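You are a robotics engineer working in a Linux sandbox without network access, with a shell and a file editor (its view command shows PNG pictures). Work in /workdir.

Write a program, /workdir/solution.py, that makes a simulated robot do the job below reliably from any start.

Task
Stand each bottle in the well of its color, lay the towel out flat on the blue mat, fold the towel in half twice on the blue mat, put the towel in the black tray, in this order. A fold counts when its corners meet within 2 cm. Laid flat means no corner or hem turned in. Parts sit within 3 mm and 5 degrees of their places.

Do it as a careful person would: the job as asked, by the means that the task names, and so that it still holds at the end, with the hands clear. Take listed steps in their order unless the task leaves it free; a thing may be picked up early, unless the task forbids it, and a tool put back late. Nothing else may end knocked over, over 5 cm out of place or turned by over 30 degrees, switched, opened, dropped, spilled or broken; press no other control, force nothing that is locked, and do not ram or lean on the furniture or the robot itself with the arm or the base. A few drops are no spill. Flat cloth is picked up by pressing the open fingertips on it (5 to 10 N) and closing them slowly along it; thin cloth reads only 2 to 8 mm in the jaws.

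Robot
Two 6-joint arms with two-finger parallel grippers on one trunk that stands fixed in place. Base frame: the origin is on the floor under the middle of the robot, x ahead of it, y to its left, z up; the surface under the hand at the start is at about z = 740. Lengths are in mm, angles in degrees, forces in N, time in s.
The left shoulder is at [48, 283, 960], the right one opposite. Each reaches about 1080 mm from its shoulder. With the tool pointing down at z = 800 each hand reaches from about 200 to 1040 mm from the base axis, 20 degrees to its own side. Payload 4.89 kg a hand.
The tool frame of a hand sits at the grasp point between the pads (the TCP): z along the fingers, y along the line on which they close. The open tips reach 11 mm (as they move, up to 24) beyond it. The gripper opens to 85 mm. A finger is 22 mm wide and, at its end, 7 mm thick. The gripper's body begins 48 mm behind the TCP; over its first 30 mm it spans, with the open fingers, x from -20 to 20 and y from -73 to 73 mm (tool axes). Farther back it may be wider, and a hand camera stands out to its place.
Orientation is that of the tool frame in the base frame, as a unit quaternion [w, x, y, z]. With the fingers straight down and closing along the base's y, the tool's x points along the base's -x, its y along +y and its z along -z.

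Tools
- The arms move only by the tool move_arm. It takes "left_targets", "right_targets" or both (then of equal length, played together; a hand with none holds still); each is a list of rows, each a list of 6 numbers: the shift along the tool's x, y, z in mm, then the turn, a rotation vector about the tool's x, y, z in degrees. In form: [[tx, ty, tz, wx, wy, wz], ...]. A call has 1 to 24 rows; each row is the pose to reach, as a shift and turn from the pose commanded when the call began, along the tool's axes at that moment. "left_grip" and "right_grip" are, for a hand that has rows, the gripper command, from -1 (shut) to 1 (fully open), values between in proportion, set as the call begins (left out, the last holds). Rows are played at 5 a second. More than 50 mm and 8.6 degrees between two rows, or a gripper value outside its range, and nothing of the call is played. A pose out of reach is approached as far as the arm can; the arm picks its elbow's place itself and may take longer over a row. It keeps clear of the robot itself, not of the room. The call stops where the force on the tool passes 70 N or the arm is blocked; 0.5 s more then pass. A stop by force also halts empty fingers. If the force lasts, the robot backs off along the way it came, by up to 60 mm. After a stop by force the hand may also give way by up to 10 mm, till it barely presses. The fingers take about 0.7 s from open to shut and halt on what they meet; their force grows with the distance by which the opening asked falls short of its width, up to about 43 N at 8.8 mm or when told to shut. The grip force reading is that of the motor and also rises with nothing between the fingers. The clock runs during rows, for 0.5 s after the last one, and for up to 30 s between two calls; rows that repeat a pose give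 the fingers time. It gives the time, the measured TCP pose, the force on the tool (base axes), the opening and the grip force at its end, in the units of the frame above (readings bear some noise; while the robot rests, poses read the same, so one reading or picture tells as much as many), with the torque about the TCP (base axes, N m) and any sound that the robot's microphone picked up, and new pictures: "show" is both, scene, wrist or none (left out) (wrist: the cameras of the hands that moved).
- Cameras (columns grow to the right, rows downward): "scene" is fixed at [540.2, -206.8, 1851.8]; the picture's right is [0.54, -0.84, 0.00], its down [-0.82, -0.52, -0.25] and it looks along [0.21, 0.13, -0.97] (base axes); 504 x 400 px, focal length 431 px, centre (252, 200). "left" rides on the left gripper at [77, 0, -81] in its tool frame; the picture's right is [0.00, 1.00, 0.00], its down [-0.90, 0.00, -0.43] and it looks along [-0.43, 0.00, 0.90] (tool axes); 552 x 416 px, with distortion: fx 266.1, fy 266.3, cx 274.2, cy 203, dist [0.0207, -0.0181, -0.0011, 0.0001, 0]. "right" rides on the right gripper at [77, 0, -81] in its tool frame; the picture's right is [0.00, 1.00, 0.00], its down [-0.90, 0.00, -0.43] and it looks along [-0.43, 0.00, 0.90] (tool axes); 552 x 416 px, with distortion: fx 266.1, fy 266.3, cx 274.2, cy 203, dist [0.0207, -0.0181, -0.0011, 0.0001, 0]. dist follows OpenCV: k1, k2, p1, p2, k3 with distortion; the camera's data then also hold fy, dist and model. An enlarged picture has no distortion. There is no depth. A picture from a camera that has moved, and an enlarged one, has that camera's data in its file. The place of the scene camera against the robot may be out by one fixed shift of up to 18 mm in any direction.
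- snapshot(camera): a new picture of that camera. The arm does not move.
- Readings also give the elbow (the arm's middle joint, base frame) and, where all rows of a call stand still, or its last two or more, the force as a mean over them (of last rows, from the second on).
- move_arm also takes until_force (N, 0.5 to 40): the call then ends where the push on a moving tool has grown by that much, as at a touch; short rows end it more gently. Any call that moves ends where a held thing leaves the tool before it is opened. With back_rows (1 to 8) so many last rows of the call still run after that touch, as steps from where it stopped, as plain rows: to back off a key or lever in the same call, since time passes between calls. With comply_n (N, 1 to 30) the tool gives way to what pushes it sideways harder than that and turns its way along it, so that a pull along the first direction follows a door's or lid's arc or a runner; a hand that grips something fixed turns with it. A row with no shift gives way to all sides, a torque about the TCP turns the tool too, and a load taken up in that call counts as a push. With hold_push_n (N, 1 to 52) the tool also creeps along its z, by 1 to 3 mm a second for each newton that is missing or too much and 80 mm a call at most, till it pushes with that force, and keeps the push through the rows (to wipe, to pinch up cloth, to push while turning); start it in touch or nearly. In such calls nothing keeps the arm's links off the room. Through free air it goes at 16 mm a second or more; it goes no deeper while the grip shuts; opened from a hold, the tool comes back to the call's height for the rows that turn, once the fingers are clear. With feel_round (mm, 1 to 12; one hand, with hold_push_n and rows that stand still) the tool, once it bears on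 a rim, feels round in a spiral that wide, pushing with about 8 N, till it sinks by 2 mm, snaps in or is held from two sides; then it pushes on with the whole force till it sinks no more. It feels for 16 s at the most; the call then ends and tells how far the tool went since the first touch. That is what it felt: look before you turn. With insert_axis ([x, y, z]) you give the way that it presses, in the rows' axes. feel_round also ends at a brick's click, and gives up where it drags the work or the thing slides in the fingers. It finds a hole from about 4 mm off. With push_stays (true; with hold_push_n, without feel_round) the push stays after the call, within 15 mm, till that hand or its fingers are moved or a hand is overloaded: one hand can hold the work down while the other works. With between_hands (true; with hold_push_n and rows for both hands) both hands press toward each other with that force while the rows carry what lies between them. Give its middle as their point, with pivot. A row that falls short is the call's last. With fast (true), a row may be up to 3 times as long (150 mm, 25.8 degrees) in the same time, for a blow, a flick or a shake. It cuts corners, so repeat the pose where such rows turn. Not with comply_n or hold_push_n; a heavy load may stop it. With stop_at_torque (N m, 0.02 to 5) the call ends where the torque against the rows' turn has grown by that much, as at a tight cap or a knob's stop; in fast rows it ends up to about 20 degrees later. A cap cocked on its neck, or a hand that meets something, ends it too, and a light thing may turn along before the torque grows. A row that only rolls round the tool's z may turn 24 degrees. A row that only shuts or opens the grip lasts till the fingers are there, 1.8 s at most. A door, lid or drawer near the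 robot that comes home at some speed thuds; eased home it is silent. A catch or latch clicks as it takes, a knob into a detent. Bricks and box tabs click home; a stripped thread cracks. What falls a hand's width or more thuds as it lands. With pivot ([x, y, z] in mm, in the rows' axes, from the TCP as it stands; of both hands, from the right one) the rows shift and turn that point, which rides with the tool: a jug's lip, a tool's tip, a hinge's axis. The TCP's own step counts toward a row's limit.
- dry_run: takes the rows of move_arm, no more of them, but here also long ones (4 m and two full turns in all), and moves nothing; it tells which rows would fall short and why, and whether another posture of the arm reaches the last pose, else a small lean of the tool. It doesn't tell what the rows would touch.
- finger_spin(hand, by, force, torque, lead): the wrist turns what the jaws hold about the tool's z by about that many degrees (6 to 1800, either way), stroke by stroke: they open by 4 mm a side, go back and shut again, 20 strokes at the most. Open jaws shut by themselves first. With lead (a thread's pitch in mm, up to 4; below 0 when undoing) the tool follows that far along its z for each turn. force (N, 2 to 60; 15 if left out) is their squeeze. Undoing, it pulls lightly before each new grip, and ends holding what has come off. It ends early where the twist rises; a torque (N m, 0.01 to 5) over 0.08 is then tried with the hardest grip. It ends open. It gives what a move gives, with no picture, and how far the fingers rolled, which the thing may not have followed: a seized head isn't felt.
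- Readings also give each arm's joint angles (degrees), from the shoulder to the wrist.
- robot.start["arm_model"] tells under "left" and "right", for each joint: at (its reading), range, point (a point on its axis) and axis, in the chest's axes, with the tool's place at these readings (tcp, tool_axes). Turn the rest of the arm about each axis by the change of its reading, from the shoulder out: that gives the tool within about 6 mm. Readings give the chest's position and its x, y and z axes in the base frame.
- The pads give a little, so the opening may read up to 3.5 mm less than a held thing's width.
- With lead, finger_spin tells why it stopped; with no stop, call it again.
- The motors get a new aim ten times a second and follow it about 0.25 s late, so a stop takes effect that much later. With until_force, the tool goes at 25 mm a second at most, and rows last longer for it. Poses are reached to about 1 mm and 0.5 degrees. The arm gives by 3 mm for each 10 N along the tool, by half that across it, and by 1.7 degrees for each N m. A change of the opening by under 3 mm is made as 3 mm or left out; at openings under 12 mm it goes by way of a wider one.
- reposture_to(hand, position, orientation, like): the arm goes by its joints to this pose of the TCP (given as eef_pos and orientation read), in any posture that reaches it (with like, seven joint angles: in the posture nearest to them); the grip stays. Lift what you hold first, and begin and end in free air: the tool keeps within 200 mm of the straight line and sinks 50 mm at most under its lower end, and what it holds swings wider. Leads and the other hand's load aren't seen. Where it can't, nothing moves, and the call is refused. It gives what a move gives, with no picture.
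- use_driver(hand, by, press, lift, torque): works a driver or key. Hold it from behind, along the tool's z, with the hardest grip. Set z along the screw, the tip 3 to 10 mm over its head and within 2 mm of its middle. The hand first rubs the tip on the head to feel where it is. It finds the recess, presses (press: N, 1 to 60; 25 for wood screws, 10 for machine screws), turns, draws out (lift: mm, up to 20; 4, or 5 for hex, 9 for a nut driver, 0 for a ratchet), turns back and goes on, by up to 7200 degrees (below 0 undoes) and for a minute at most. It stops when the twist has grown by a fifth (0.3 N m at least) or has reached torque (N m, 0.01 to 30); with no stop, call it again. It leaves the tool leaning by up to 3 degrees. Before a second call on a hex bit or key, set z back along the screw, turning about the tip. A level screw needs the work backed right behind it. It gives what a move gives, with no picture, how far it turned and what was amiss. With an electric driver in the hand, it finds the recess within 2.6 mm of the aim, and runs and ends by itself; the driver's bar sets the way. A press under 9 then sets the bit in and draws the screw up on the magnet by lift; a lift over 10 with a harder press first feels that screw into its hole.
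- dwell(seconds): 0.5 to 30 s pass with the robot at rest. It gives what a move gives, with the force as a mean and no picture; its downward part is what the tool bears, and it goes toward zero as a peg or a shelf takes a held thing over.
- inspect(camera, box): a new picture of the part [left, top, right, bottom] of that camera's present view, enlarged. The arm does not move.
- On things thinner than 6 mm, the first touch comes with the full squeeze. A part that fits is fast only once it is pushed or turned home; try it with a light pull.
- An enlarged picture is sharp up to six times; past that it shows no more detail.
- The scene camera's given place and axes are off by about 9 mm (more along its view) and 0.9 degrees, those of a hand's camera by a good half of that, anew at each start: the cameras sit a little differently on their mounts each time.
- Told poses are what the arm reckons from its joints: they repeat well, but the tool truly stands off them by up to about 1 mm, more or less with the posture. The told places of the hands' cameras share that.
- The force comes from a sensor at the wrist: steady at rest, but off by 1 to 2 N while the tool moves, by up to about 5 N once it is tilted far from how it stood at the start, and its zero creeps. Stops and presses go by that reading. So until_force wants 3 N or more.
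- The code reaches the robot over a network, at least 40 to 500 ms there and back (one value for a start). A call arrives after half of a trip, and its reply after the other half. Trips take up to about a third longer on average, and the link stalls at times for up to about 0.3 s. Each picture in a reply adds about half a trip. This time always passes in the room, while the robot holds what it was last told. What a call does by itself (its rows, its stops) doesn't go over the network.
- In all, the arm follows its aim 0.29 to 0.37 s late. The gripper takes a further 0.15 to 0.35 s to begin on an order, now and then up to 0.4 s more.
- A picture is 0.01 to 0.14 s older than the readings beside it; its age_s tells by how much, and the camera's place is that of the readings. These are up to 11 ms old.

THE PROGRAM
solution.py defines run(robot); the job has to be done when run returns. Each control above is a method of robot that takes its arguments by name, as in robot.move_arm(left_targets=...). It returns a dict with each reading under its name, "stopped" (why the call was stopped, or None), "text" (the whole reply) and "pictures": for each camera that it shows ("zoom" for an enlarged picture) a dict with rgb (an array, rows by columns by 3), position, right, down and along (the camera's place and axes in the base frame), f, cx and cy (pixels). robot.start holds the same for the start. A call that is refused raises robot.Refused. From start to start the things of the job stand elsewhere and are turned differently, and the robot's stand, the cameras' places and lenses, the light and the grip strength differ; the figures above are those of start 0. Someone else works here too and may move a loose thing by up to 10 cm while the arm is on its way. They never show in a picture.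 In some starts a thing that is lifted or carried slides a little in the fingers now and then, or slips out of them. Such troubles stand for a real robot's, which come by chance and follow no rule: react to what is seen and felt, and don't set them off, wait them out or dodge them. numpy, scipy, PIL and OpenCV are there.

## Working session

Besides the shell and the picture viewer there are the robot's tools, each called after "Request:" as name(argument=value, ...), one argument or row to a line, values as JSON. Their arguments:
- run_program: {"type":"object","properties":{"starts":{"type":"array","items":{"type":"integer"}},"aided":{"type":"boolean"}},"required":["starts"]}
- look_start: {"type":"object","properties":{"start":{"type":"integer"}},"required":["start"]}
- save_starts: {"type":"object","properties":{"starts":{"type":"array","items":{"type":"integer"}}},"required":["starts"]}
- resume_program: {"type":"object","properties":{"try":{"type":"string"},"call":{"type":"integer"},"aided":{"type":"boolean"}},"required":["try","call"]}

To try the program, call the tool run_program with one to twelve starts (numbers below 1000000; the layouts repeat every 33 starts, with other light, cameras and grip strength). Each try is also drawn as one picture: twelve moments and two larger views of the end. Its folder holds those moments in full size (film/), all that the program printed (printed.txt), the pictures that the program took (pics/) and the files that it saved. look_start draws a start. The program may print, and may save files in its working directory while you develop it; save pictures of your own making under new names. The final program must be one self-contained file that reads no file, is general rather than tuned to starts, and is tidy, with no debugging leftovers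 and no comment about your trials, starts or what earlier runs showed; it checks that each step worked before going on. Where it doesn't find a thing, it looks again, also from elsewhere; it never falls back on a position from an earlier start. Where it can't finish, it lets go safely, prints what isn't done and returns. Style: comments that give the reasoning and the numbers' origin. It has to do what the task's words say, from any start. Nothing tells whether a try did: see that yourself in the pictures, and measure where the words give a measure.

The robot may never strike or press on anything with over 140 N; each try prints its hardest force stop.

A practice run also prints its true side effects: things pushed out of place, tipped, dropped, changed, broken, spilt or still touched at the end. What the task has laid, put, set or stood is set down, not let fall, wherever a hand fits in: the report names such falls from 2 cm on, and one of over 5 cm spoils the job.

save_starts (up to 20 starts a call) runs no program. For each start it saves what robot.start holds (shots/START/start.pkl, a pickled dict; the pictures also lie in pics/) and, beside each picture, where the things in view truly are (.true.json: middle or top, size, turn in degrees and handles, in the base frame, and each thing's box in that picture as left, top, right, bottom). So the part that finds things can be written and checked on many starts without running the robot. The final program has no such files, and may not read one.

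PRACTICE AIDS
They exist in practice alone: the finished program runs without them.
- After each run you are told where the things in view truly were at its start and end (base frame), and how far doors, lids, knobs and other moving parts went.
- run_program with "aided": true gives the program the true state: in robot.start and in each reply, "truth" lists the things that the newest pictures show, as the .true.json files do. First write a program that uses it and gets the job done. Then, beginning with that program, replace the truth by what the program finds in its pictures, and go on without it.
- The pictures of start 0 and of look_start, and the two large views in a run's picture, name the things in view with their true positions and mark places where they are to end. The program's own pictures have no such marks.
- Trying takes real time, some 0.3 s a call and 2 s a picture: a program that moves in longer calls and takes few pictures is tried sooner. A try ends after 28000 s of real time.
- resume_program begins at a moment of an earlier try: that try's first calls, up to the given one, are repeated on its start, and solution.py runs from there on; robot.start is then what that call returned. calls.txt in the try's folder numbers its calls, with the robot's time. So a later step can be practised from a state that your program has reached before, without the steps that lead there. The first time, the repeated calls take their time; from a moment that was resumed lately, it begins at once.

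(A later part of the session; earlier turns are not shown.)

```bash
cd /workdir; ls; ls dev dev/parts dev/old; wc -l dev/parts/*.py; cat dev/build.py; cat dev/r_all.py
```

```text
dev
pics
runs
shots
solution.py
start0
dev:
__pycache__
bseq.py
build.py
cal.pkl
claims
col.py
col2.py
crop.py
dbg.py
fake.py
gather.py
lg.sh
lib0.py
mk.sh
mont.py
old
parts
pinches.py
r1.py
r_all.py
r_bottles.py
r_fold2.py
r_tray_cross.py
rect.py
seq.py
show.sh
sol.py
t2.py
t3.py
t_cal.py
t_col.py
t_fake.py
t_out.py
views.py
vv.py
xp.py

dev/old:
00_head.py
05_dev.py
10_vision.py
20_motion.py
30_bottle_vision.py
35_cloth_vision.py
40_bench.py
50_bottles.py
60_cloth.py
70_spread.py
80_fold.py
90_run.py

dev/parts:
00_head.py
05_dev.py
10_vision.py
20_motion.py
30_bottle_vision.py
35_cloth_vision.py
40_bench.py
50_bottles.py
60_cloth.py
70_spread.py
80_fold.py
90_run.py
     7 dev/parts/00_head.py
    96 dev/parts/05_dev.py
   327 dev/parts/10_vision.py
   210 dev/parts/20_motion.py
   118 dev/parts/30_bottle_vision.py
   169 dev/parts/35_cloth_vision.py
   209 dev/parts/40_bench.py
   266 dev/parts/50_bottles.py
   169 dev/parts/60_cloth.py
   235 dev/parts/70_spread.py
   211 dev/parts/80_fold.py
    60 dev/parts/90_run.py
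  2077 total
import glob,sys,re
def source(dev):
    s=''
    for f in sorted(glob.glob('/workdir/dev/parts/*.py')):
        t=open(f).read()
        if '_dev' in f and not dev: continue
        s+=t.rstrip('\n')+'\n\n\n'
    if not dev: s=''.join(l for l in s.splitlines(True) if '#DEV' not in l)
    s=re.sub(r'\n{4,}','\n\n\n',s)
    return s.rstrip('\n')+'\n'
if __name__=='__main__':
    mode=sys.argv[1]
    s=source(mode!='final')
    if len(sys.argv)>2: s+='\n\n'+open(sys.argv[2]).read()
    compile(s,'solution.py','exec')
    open('/workdir/solution.py','w').write(s); open('/workdir/dev/sol.py','w').write(source(True))
_run = run
def run(robot):
    MAX_STEPS[0] = 9
    LIMIT[0] = 3000
    try: _run(robot)
    except DevStop: print("dev stop")
    except GiveUp as e: print("gave up", e)
```

```bash
cd /workdir/dev/parts; cat 00_head.py 05_dev.py 10_vision.py 20_motion.py
```

```text
import itertools
from typing import NamedTuple

import cv2
import numpy as np
from scipy.optimize import least_squares
from scipy.spatial.transform import Rotation
import time as _time, pickle as _pickle
_T0 = _time.time()
_NV = [0]
LOGFILE = "log.txt"
np.set_printoptions(precision=1, suppress=True, linewidth=220)


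def log(*a):
    if LOGFILE is None:
        print(*a)
        return
    with open(LOGFILE, "a") as f:
        print(*a, file=f)


_CALLS = [0]


def log_state(b, aims, options):
    r = b.state
    extra = [l for l in r["text"].split("\n") if not l.startswith(("clock", "left", "right", "chest"))]
    log(f"  [#{_CALLS[0]} {r['clock']:.1f}s/{_time.time() - _T0:.0f}]",
        *[f"{h[0].upper()}{np.array(r[h + '_eef_pos'])} e{np.array(r[h + '_eef_pos']) - aims[h]} F{np.array(r[h + '_force'])} w{r[h + '_width']}"
          + (f" T{100 * np.array(r[h + '_ft_torque']) @ b.pose(h).axes} lev{np.degrees(b.pose(h).axes[2, 1]):.2f}" if "hold_push_n" in options else "") for h in aims],
        {k: (round(v, 2) if isinstance(v, float) else v) for k, v in options.items()} or "", extra or "")


class DevStop(BaseException):
    pass


LIMIT = [1e9]


def keep_view(view, picture, b):
    _NV[0] += 1
    view.number = _NV[0]
    if _time.time() - _T0 > LIMIT[0]:
        raise DevStop()
    log(f"  view {_NV[0]} {view.camera}")
    with open(f"v{_NV[0]:03d}.pkl", "wb") as f:
        _pickle.dump(dict(camera=view.camera, picture=picture, fix=b.fixes[view.camera], gain=view.gain,
                          state={**{k: v for k, v in b.state.items() if k != "pictures"}, "truth": _TRUTH[0]}), f)


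def truth(b, name):
    for t in _TRUTH[0] or []:
        if name in t["name"]:
            return t.get("own_corners") or (t.get("centre") or t.get("top"), t.get("yaw"), t.get("tilt"))
    return ''


_TRUTH = [None]


class Spy:
    def __init__(self, robot):
        self._r, self.start, self.Refused = robot, robot.start, robot.Refused

    def __getattr__(self, name):
        def call(**k):
            _CALLS[0] += 1
            r = getattr(self._r, name)(**k)
            if r.get("truth"):
                _TRUTH[0] = r["truth"]
            return r
        return call


def tlog(note, *more):
    for t in _TRUTH[0] or []:
        if t["name"] == "towel":
            c = np.array(t["own_corners"])
            d = np.linalg.norm(c[:, None] - c[None], axis=2)
            return log(f"T #{_CALLS[0]} {note}", c.astype(int).tolist(), t["lies_open"], t["top_z"], "d01 %.0f d23 %.0f d03 %.0f d12 %.0f max %.0f" % (d[0, 1], d[2, 3], d[0, 3], d[1, 2], d.max()), *more)
    log(f"T #{_CALLS[0]} {note} no truth", *more)


def peek(body, note):
    if _TRUTH[0] is not None:
        body.robot.snapshot(camera="scene")
        tlog(note)


def dump_bench(bench):
    _pickle.dump(dict(fixes=bench.body.fixes, poses=bench.poses, near_edge=bench.near_edge, bottles={c: tuple(b) for c, b in bench.bottles.items()},
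                      arm_model=bench.body.robot.start["arm_model"]), open("bench.pkl", "wb"))


MAX_STEPS = [14]


def STEP_HOOK(job):
    MAX_STEPS[0] -= 1
    if MAX_STEPS[0] < 0:
        raise DevStop()
# ---------------------------------------------------------------- geometry

UP = np.array([0.0, 0.0, 1.0])
TABLE_Z = 740.0     # given with the task; every contact is still made by feel
MAT_Z = 742.0       # the mat is 2 mm thick
CADDY_Z = 776.0     # the caddy is a block 36 mm high


def unit(v):
    v = np.asarray(v, float)
    return v / np.maximum(np.linalg.norm(v, axis=-1, keepdims=True), 1e-9)


def dist(a, b):
    return float(np.linalg.norm(np.subtract(a, b)))


def polar(degrees):
    a = np.radians(degrees)
    return np.stack([np.cos(a), np.sin(a)], -1)


def heading(v):
    return float(np.degrees(np.arctan2(v[1], v[0])))


def wrap(degrees, period=360.0):
    return (degrees + period / 2) % period - period / 2


def left_of(v):
    v = np.asarray(v, float)
    return np.stack([-v[..., 1], v[..., 0]], -1)


def cross(a, b):
    return (left_of(a) * b).sum(-1)


def at_height(xy, z):
    xy = np.asarray(xy, float)[..., :2]
    return np.concatenate([xy, np.broadcast_to(z, xy.shape[:-1])[..., None]], -1)


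def turned(xy, degrees):
    """Points of the plane turned about the origin (both arguments broadcast)."""
    d = polar(degrees)
    xy = np.asarray(xy, float)
    return xy[..., :1] * d + xy[..., 1:2] * left_of(d)


def placed(xy, pose):
    """Points given in the frame of a thing that lies at pose (x, y, turn)."""
    return np.asarray(pose[:2]) + turned(xy, pose[2])


def local(xy, pose):
    return turned(np.asarray(xy, float)[..., :2] - np.asarray(pose[:2]), -pose[2])


def rotation(rotvec_degrees):
    return Rotation.from_rotvec(rotvec_degrees, degrees=True).as_matrix()


def rotvec(matrix):
    return Rotation.from_matrix(matrix).as_rotvec(degrees=True)


def grid(*axes):
    """All combinations of the given values, one to a row."""
    return np.stack(np.meshgrid(*axes, indexing="ij"), -1).reshape(-1, len(axes))


def around(reach, step):
    n = int(round(reach / step))
    return np.arange(-n, n + 1) * float(step)


# ---------------------------------------------------------------- pictures

UNSEEN, OTHER, TABLE, MAT, DARK, WHITE, RED, ORANGE, YELLOW, GREEN, BLUE, PURPLE = range(12)
COLOR_NAMES = {WHITE: "white", YELLOW: "yellow", ORANGE: "orange", RED: "red",
               PURPLE: "purple", BLUE: "blue", GREEN: "green"}

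# Hue (degrees), saturation and value of each class, measured in pictures that were
# balanced so that the green table reads TABLE_RGB. Later rows overrule earlier ones.
TABLE_RGB = np.array([96.0, 132.0, 96.0])
COLOR_RANGES = [
    (WHITE, (0, 360), (0.00, 0.24), (0.38, 9)),
    (TABLE, (88, 165), (0.17, 0.47), (0.20, 9)),
    (MAT, (195, 240), (0.32, 0.66), (0.20, 9)),
    (RED, (340, 360), (0.52, 1), (0.22, 9)),
    (RED, (0, 11), (0.52, 1), (0.22, 9)),
    (ORANGE, (11, 37), (0.62, 1), (0.38, 9)),
    (YELLOW, (39, 78), (0.55, 1), (0.33, 9)),
    (ORANGE, (11, 42), (0.50, 1), (0.66, 9)),     # overexposed
    (YELLOW, (48, 85), (0.44, 1), (0.66, 9)),     # overexposed
    (GREEN, (95, 165), (0.47, 1), (0.18, 9)),
    (BLUE, (212, 248), (0.66, 1), (0.20, 9)),
    (PURPLE, (252, 305), (0.40, 1), (0.18, 9)),
    (DARK, (0, 360), (0.00, 0.40), (0.00, 0.30)),
    (DARK, (0, 360), (0.00, 1), (0.00, 0.16)),
]


def disc(diameter):
    n = 2 * int(diameter / 2) + 1
    return cv2.getStructuringElement(cv2.MORPH_ELLIPSE, (n, n))


class View:
    """A picture and its camera. `fix` is the measured error of the camera's mount: a shift
    (mm) and a turn (degrees) in the camera's own axes."""

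    def __init__(self, camera, picture, fix, last_gain=None):
        self.camera = camera
        self.told_position = np.array(picture["position"], float)
        told = np.array([picture["right"], picture["down"], picture["along"]], float).T
        self.told_axes = Rotation.from_matrix(told).as_matrix()
        self.focal = np.array([picture["f"], picture.get("fy", picture["f"])], float)
        self.centre = np.array([picture["cx"], picture["cy"]], float) - 0.5
        self.lens = np.array(picture.get("dist", np.zeros(5)), float)
        self.set_fix(fix)
        rgb = np.ascontiguousarray(picture["rgb"][..., :3], np.uint8)
        self.gain = self._balance(rgb, last_gain)
        self.rgb = (rgb * self.gain).astype(np.float32)
        self.hsv = cv2.cvtColor(cv2.GaussianBlur(self.rgb, (0, 0), 0.8) / 255, cv2.COLOR_RGB2HSV)
        self.labels = np.full(rgb.shape[:2], OTHER, np.uint8)
        for label, *ranges in COLOR_RANGES:
            low, high = np.array(ranges, float).T
            self.labels[cv2.inRange(self.hsv, low, high) > 0] = label
        # The gloss along the blue bottle's back has the color of the mat.
        between = cv2.morphologyEx((self.labels == BLUE).astype(np.uint8), cv2.MORPH_CLOSE, disc(19))
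        self.labels[(between > 0) & (self.labels == MAT)] = BLUE

    @staticmethod
    def _balance(rgb, last_gain):
        """Gains that undo the light and the camera's cast; the last ones if too little table shows."""
        green = cv2.inRange(cv2.cvtColor(rgb, cv2.COLOR_RGB2HSV), (38, 40, 40), (88, 120, 255)) > 0
        if green.mean() > 0.1:
            return TABLE_RGB / np.median(rgb[green], 0)
        return np.ones(3) if last_gain is None else last_gain

    def set_fix(self, fix):
        self.position = self.told_position + self.told_axes @ fix[:3]
        self.axes = self.told_axes @ rotation(fix[3:])

    def project(self, points):
        d = (np.asarray(points, float) - self.position) @ self.axes
        n = np.clip(d[..., :2] / np.maximum(d[..., 2:], 1e-3), -1.8, 1.8)
        if self.lens.any():
            k1, k2, p1, p2, k3 = self.lens
            x, y = n[..., 0], n[..., 1]
            r2 = np.minimum(x * x + y * y, 2.2)     # the polynomial only holds within the picture
            radial = 1 + r2 * (k1 + r2 * (k2 + r2 * k3))
            n = np.stack([x * radial + 2 * p1 * x * y + p2 * (r2 + 2 * x * x),
                          y * radial + p1 * (r2 + 2 * y * y) + 2 * p2 * x * y], -1)
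        return n * self.focal + self.centre

    def own_rays(self, points):
        """Directions to the points in the camera's axes: what the pixels say, whatever the fix."""
        return (np.asarray(points, float) - self.position) @ self.axes

    def on_plane(self, own_rays, z):
        rays = own_rays @ self.axes.T
        return self.position + rays * ((z - self.position[2]) / rays[..., 2])[..., None]

    def label_at(self, points):
        u, v = np.moveaxis(np.rint(self.project(points)).astype(int), -1, 0)
        rows, columns = self.labels.shape
        inside = (u >= 0) & (u < columns) & (v >= 0) & (v < rows)
        return np.where(inside, self.labels[v.clip(0, rows - 1), u.clip(0, columns - 1)], UNSEEN)

    def color_at(self, points):
        """Colors at a two-dimensional array of points."""
        pixels = self.project(points).astype(np.float32)
        return cv2.remap(self.rgb, pixels[..., 0], pixels[..., 1], cv2.INTER_LINEAR,
                         borderMode=cv2.BORDER_REPLICATE)

    def pixel_size(self, point):
        return dist(point, self.position) / self.focal[0]

    def find_edges(self, points, normals, inner, reach):
        """Looks along each normal, `reach` mm to both sides, for the step from the class `inner`
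        to something else. Returns the steps' offsets (mm) and which of them are clear."""
        steps = np.linspace(-reach, reach, 41)
        line = points[:, None] + normals[:, None] * steps[:, None]
        colors = self.color_at(line)
        start, change = colors[:, :4].mean(1), colors[:, -4:].mean(1) - colors[:, :4].mean(1)
        contrast = np.linalg.norm(change, axis=1)
        share = np.einsum("nkc,nc->nk", colors - start[:, None], change) / np.maximum(contrast, 1)[:, None] ** 2
        # The area under a sharpened step gives its place to a fraction of a pixel.
        offsets = reach * (1 - 2 * np.clip(2.5 * share - 0.75, 0, 1).mean(1))
        first, last = self.label_at(line[:, 2]), self.label_at(line[:, -3])
        clear = (first == inner) & (last != UNSEEN) & (last != inner) & (contrast > 15)
        return offsets, clear & (np.abs(offsets) < 0.75 * reach), last


# ---------------------------------------------------------------- flat things: mat, caddy, tray

class Pattern:
    """A flat thing as seen from above: spots of known color to search by, and edges (point,
    outward normal, class inside, class outside or UNSEEN for any) to measure by."""

    def __init__(self, z, period, spots, edges):
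        self.z, self.period = z, period
        self.spots, self.spot_labels = (np.array(column) for column in zip(*spots))
        self.edges, self.normals, self.inner, self.outer = (np.array(column) for column in zip(*edges))

    def scores(self, view, poses):
        points = poses[:, None, :2] + turned(self.spots, poses[:, 2:3])
        return (view.label_at(at_height(points, self.z)) == self.spot_labels).mean(1)

    def search(self, view, centres, turns):
        """The best pose, coarse to fine, and the share of the spots that agree with it."""
        poses = np.array([[*c, t] for c in centres for t in turns])
        scores = np.concatenate([self.scores(view, part) for part in np.array_split(poses, len(poses) // 4000 + 1)])
        found = []
        for pose in poses[np.argsort(-scores)[:10]]:
            for reach in (12.0, 4.0):
                near = pose + grid(*[around(reach, reach / 3)] * 3)
                scores = self.scores(view, near)
                pose = near[scores >= scores.max() - 1e-9].mean(0)
            found.append((pose, scores.max()))
        return max(found, key=lambda f: f[1])

    def misfit(self, view, pose, sighting):
        """Distances (mm) of the edge points in a sighting from the edges at this pose."""
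        index, rays = sighting
        seen = local(view.on_plane(rays, self.z), pose)
        return ((seen - self.edges[index]) * self.normals[index]).sum(1)

    def measure(self, view, pose):
        """Refines a pose by the edges. Returns it with the sighting of the edge points."""
        size = view.pixel_size(at_height(pose, self.z))
        for reach in (max(8.0, 5 * size), max(4.0, 4 * size), max(3.0, 3.5 * size)):
            points = at_height(placed(self.edges, pose), self.z)
            normals = at_height(turned(self.normals, pose[2]), 0.0)
            offsets, clear, beyond = view.find_edges(points, normals, self.inner, reach)
            index = np.flatnonzero(clear & ((self.outer == UNSEEN) | (beyond == self.outer)))
            sighting = index, view.own_rays((points + normals * offsets[:, None])[index])
            if len(index) < 12:
                break
            start = pose    # a slight pull to the start keeps a thing put where few edges show
            pose = least_squares(lambda p: np.r_[self.misfit(view, p, sighting), 0.02 * (p - start)],
                                 start, loss="soft_l1", f_scale=size / 2).x
        return pose, sighting


def rectangle_pattern(z, size, label, corner):
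    """A plain rectangle on the table whose corners are rounded over `corner` mm."""
    half = np.array(size) / 2
    spots = [(p, label) for p in grid(*[np.linspace(-0.6, 0.6, 3)] * 2) * half]
    edges = []
    for normal in polar([0, 90, 180, 270]):
        out, length = abs(normal @ half), abs(left_of(normal) @ half) - corner
        for s in np.linspace(-length, length, 6):
            point = normal * out + left_of(normal) * s
            spots += [(point - normal * 11, label), (point + normal * 11, TABLE)]
        for s in np.linspace(-length, length, 30):
            edges.append((normal * out + left_of(normal) * s, normal, label, TABLE))
    return Pattern(z, 180, spots, edges)


# The color wheel, measured in pictures: six sectors in this order anticlockwise, out to a
# radius of 77 mm, round a white disc of 30 mm; the wells are 35 mm wide.
SECTORS = (ORANGE, RED, PURPLE, BLUE, GREEN, YELLOW)
WHEEL_RADIUS, DISC_RADIUS, RING_RADIUS = 77.0, 30.0, 55.0
CADDY_SIZE = np.array([170.0, 156.0])
WELL_FLOOR_Z = 748.0    # by feel: the wells are 28 mm deep
WELLS = {WHITE: np.zeros(2), **{color: RING_RADIUS * polar(60 * k) for k, color in enumerate(SECTORS)}}


def wheel_pattern():
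    spots, edges = [], []
    for k, color in enumerate(SECTORS):
        for side in (-1, 1):
            spots.append((24 * polar(60 * k + 15 * side), WHITE))
            spots += [(r * polar(60 * k + a * side), color) for r, a in ((38, 21), (52, 24), (68, 24), (71, 16))]
        for a in 60 * k + np.arange(-25, 26, 5):
            edges.append((DISC_RADIUS * polar(a), polar(a), WHITE, color))
            if abs(a - 60 * k) > 5:     # in the middle of a sector the well comes too near the rim
                edges.append((WHEEL_RADIUS * polar(a), polar(a), color, UNSEEN))
        for r in np.arange(36, 73, 3):
            edges.append((r * polar(60 * k + 30), polar(60 * k + 120), color, SECTORS[(k + 1) % 6]))
    return Pattern(CADDY_Z, 360, spots, edges)


MAT_SIZE, TRAY_SIZE = (380.0, 450.0), (194.0, 244.0)    # measured, mm
TRAY_FLOOR_Z, TRAY_RIM_Z = 744.0, 764.0
PATTERNS = {"mat": rectangle_pattern(MAT_Z, MAT_SIZE, MAT, 15),
            # A slanted view shows the tray's near wall too: its outline fits best at half height.
            "tray": rectangle_pattern((TABLE_Z + TRAY_RIM_Z) / 2, np.add(TRAY_SIZE, 7), DARK, 30),
            "caddy": wheel_pattern()}

# How far a camera's mount may be off, from the robot's data sheet (mm and degrees per axis).
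MOUNT_ERROR = {"left": np.repeat([4.0, 0.5], 3), "right": np.repeat([4.0, 0.5], 3),
               "scene": np.repeat([15.0, 1.0], 3)}


def fit_cameras(sightings, poses):
    """Finds the cameras' fixes and the things' poses that make all sightings (view, name of
    the thing, edge points) agree. Returns both, and each sighting's median misfit in pixels."""
    cameras, names = list(MOUNT_ERROR), list(poses)
    spread = np.concatenate([MOUNT_ERROR[camera] for camera in cameras])

    def split(x):
        return (dict(zip(cameras, x[:len(spread)].reshape(-1, 6))),
                dict(zip(names, x[len(spread):].reshape(-1, 3))))

    def misfits(x):
        fixes, where = split(x)
        parts = []
        for view, name, sighting in sightings:
            view.set_fix(fixes[view.camera])
            pattern = PATTERNS[name]
            size = view.pixel_size(at_height(where[name], pattern.z))
            parts.append(pattern.misfit(view, where[name], sighting) / size)
        return parts

    def residuals(x):
        return np.concatenate(misfits(x) + [x[:len(spread)] / spread])

    x = np.concatenate([np.zeros(len(spread))] + [poses[name] for name in names])
    x = least_squares(residuals, x).x
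    x = least_squares(residuals, x, loss="soft_l1", f_scale=0.5).x
    return (*split(x), [np.median(np.abs(part)) if len(part) else 0.0 for part in misfits(x)])
# ---------------------------------------------------------------- arms

HANDS = ("left", "right")
SIDE = {"left": 1.0, "right": -1.0}
FINGERS_DOWN = np.diag([-1.0, 1.0, -1.0])
CAMERA_IN_TOOL = np.array([77.0, 0.0, -81.0])
OPEN = 85.0
FINGER_HALF = 11.0


class Pose(NamedTuple):
    point: np.ndarray
    axes: np.ndarray

    def shifted(self, by):
        return Pose(self.point + by, self.axes)

    def raised_to(self, z):
        return Pose(at_height(self.point, z), self.axes)

    def backed(self, by):
        return self.shifted(-by * self.axes[:, 2])

    @property
    def tip(self):
        """Where the fingers end when they are shut."""
        return self.point + tip_reach(0) * self.axes[:, 2]


def tip_reach(width):
    """How far the fingers end beyond the TCP at this opening, found by touching the mat."""
    return float(np.interp(width, [0, 30, 45, 60, OPEN], [25, 24, 22.5, 19.4, 11]))


def tool_axes(yaw, tilt=0.0, toward=None):
    """Fingers down with the camera on the side opposite to the heading `yaw`, then leaned so
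    that the tips point `tilt` degrees toward the heading `toward` (by default `yaw`)."""
    axis = at_height(-left_of(polar(yaw if toward is None else toward)), 0.0)
    return rotation(axis * tilt) @ rotation(UP * yaw) @ FINGERS_DOWN


def turn_between(a, b):
    """Rotation vector (degrees) of the shortest turn from direction a to direction b."""
    axis = np.cross(a, b)
    return unit(axis) * np.degrees(np.arctan2(np.linalg.norm(axis), np.dot(a, b)))


class Arm:
    """Reach of one arm in its working posture (elbow up), from the robot's own arm model."""

    def __init__(self, hand, start):
        model = start["arm_model"][hand]
        joints, axes = np.array(model["point"], float), np.array(model["axis"], float)
        self.base = np.array(start["chest position"], float) + joints[0]
        self.sideways = (joints[5] - joints[0]) @ axes[1]       # of the wrist from the arm's plane
        self.stretch = sum(np.linalg.norm(np.cross(joints[b] - joints[a], axes[1])) for a, b in ((1, 3), (3, 4)))
        self.wrist = abs((joints[6] - joints[5]) @ axes[5])
        self.hand = abs((model["tcp"] - joints[5]) @ axes[6])

    def posture(self, pose):
        """Heading of the arm's plane, length of the stretched part, and the last two joints."""
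        z = pose.axes[:, 2]
        centre = pose.point - self.hand * z - self.base
        radius = max(np.hypot(*centre[:2]), abs(self.sideways) + 1)
        plane = heading(centre) - np.degrees(np.arcsin(self.sideways / radius))
        across = at_height(left_of(polar(plane)), 0.0)
        link = unit(np.cross(z, across))
        length = np.linalg.norm(centre - across * self.sideways - link * self.wrist)
        roll = np.degrees(np.arctan2(pose.axes[:, 1] @ link, -pose.axes[:, 0] @ link))
        return plane, length, np.degrees(np.arccos(z @ across)), roll

    def reaches(self, pose, spare=12.0):
        """With `spare` mm left in the elbow, clear of the wrist's dead points and the roll's stops."""
        _, length, bend, roll = self.posture(pose)
        return 260 < length < self.stretch - spare and 22 < bend < 158 and abs(roll) < 165

    def nearest(self, pose):
        """The pose, drawn in toward the shoulder as far as it takes to reach it."""
        inward = at_height(unit((self.base - pose.point)[:2]), 0.0)
        return pose.shifted(inward * max(0.0, 1.1 * (self.posture(pose)[1] - self.stretch + 25)))

    def leaning(self, tip, yaw):
        """The pose with the shut fingers' tips at this point, leaned away from the shoulder as little
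        as it takes to reach it: 45 degrees add 140 mm at the table and 220 mm high above it."""
        for tilt in range(0, 65, 5):
            axes = tool_axes(yaw, tilt, heading(tip - self.base))
            pose = Pose(tip - tip_reach(0) * axes[:, 2], axes)
            if self.posture(pose)[1] < self.stretch - 25:
                break
        return self.nearest(pose)

    def coordinates(self, pose):
        """Point, lean and yaw. The yaw is counted so that a straight blend of two such
        vectors never takes the roll joint across its stop."""
        lean = turn_between(-UP, pose.axes[:, 2])
        yaw = heading(-(rotation(-lean) @ pose.axes)[:, 0])
        plane, _, _, roll = self.posture(pose)
        near = plane - roll
        return np.r_[pose.point, lean, near + wrap(yaw - near)]

    @staticmethod
    def pose(coordinates):
        return Pose(coordinates[:3], rotation(coordinates[3:6]) @ tool_axes(coordinates[6]))


class Body:
    """The robot: moves in the base frame, and pictures with the cameras' measured fixes."""

    def __init__(self, robot):
        self.robot = robot
        self.state = robot.start
        self.arms = {hand: Arm(hand, robot.start) for hand in HANDS}
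        self.fixes = {camera: np.zeros(6) for camera in MOUNT_ERROR}
        self.gains = {}

    def pose(self, hand):
        w, x, y, z = self.state[hand + "_orientation"]
        return Pose(np.array(self.state[hand + "_eef_pos"], float), Rotation.from_quat([x, y, z, w]).as_matrix())

    def width(self, hand):
        return self.state[hand + "_width"]

    def force(self, hand):
        return np.array(self.state[hand + "_force"], float)

    def _rows(self, paths, step, turn):
        """Cuts the paths (lists of poses, equally long) into rows of at most `step` mm and `turn` degrees."""
        knots = {hand: np.array([self.arms[hand].coordinates(p) for p in [self.pose(hand), *path]])
                 for hand, path in paths.items()}
        counts = 1
        for k in knots.values():
            change = np.diff(k, axis=0)
            angle = np.linalg.norm(change[:, 3:6], axis=1) + np.abs(change[:, 6])
            need = np.maximum(np.linalg.norm(change[:, :3], axis=1) / step, angle / turn)
            counts = np.maximum(counts, np.ceil(need - 1e-6).astype(int))
        times = np.concatenate([i + np.arange(1, n + 1) / n for i, n in enumerate(counts)])
        if len(times) > 2:      # ease into the end, so that the arm does not swing past it
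            times = np.r_[times[:-1], times[-1] - 0.3 * (times[-1] - times[-2]), times[-1]]
        return {hand: [Arm.pose(np.array([np.interp(t, np.arange(len(k)), c) for c in k.T])) for t in times]
                for hand, k in knots.items()}

    def move(self, paths, step=45.0, turn=8.0, rest=0, widths=None, show=None, **options):
        """Moves each hand to its pose, or through its list of poses, and waits `rest` rows.
        Returns why the robot stopped early, or None."""
        paths = {hand: [path] if isinstance(path, Pose) else list(path) for hand, path in paths.items()}
        rows = {hand: r + r[-1:] * rest for hand, r in self._rows(paths, step, turn).items()}
        for hand, width in (widths or {}).items():
            options[hand + "_grip"] = float(np.clip(2 * width / OPEN - 1, -1, 1))
        origin = {hand: self.pose(hand) for hand in rows}
        total = len(next(iter(rows.values())))
        for first in range(0, total, 24):
            call = dict(options)
            for hand, (point, axes) in origin.items():
                part = rows[hand][first:first + 24]
                call[hand + "_targets"] = [[*map(float, (p.point - point) @ axes), *map(float, rotvec(axes.T @ p.axes))]
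                                           for p in part]
                origin[hand] = part[-1]
            if show and first + 24 >= total:
                call["show"] = show
            self.state = self.robot.move_arm(**call)
            log_state(self, {h: r[-1].point for h, r in rows.items()}, options)  #DEV
            if self.state["stopped"]:
                return self.state["stopped"]
            if "hold_push_n" not in options and any(dist(self.pose(h).point, origin[h].point) > 12 for h in rows):
                return "out of reach"
        return None

    def stay(self, hands, rows=1, **options):
        """Rows that stand still: to open or shut the fingers, or to press."""
        return self.move({hand: self.pose(hand) for hand in hands}, rest=rows - 1, **options)

    def settle(self, hand, pose, within=0.7):
        """Makes up for the millimetre or so by which a move falls beside its aim."""
        for _ in range(2):
            if dist(self.pose(hand).point, pose.point) > within:
                self.move({hand: pose}, rest=1)

    def view(self, camera):
        """The picture that came with the last move, or else a new one."""
        picture = (self.state.get("pictures") or {}).get(camera)
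        if picture is None:
            picture = self.robot.snapshot(camera=camera)["pictures"][camera]
        return self._view(camera, picture)

    def _view(self, camera, picture):
        view = View(camera, picture, self.fixes[camera], self.gains.get(camera))
        self.gains[camera] = view.gain
        keep_view(view, picture, self)  #DEV
        return view

    def close_up(self, whole, points):
        """An enlarged picture of the part of the view `whole` in which these points lie."""
        pixels = whole.project(points).reshape(-1, 2)
        size = np.array(whole.labels.shape[::-1], float)
        half = size / 2 * np.clip((np.ptp(pixels, axis=0) / size).max(), 1 / 6, 1)
        middle = np.clip((pixels.min(0) + pixels.max(0)) / 2, half, size - half)
        box = [int(round(c)) for c in (*(middle - half), *(middle + half))]
        return self._view(whole.camera, self.robot.inspect(camera=whole.camera, box=box)["pictures"]["zoom"])


def hand_points(width):
    """Points on the outside of a hand (tool frame): fingers, their links, body and camera."""
    parts = [grid([-11, 0, 11], side * (width / 2 + np.array([0, thick])), [z])
             for side in (-1, 1) for z, thick in ((22, 7), (10, 9), (-2, 11), (-14, 14))]
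    parts += [grid([-15, 0, 15], side * (width / 2 + np.linspace(0, thick, 4)), [z])
              for side in (-1, 1) for z, thick in ((-24, 20), (-36, 28))]
    parts.append(grid([-20, 0, 20], np.linspace(-68, 68, 12), [-48, -63, -78]))
    parts.append(grid(np.linspace(-38, 38, 7), np.linspace(-38, 38, 7), [-80, -110, -140]))
    parts.append(CAMERA_IN_TOOL + grid([-24, -12, 0, 12, 24], [-24, -12, 0, 12, 24], [-30, -10, 10]))
    return np.concatenate(parts).astype(float)
```

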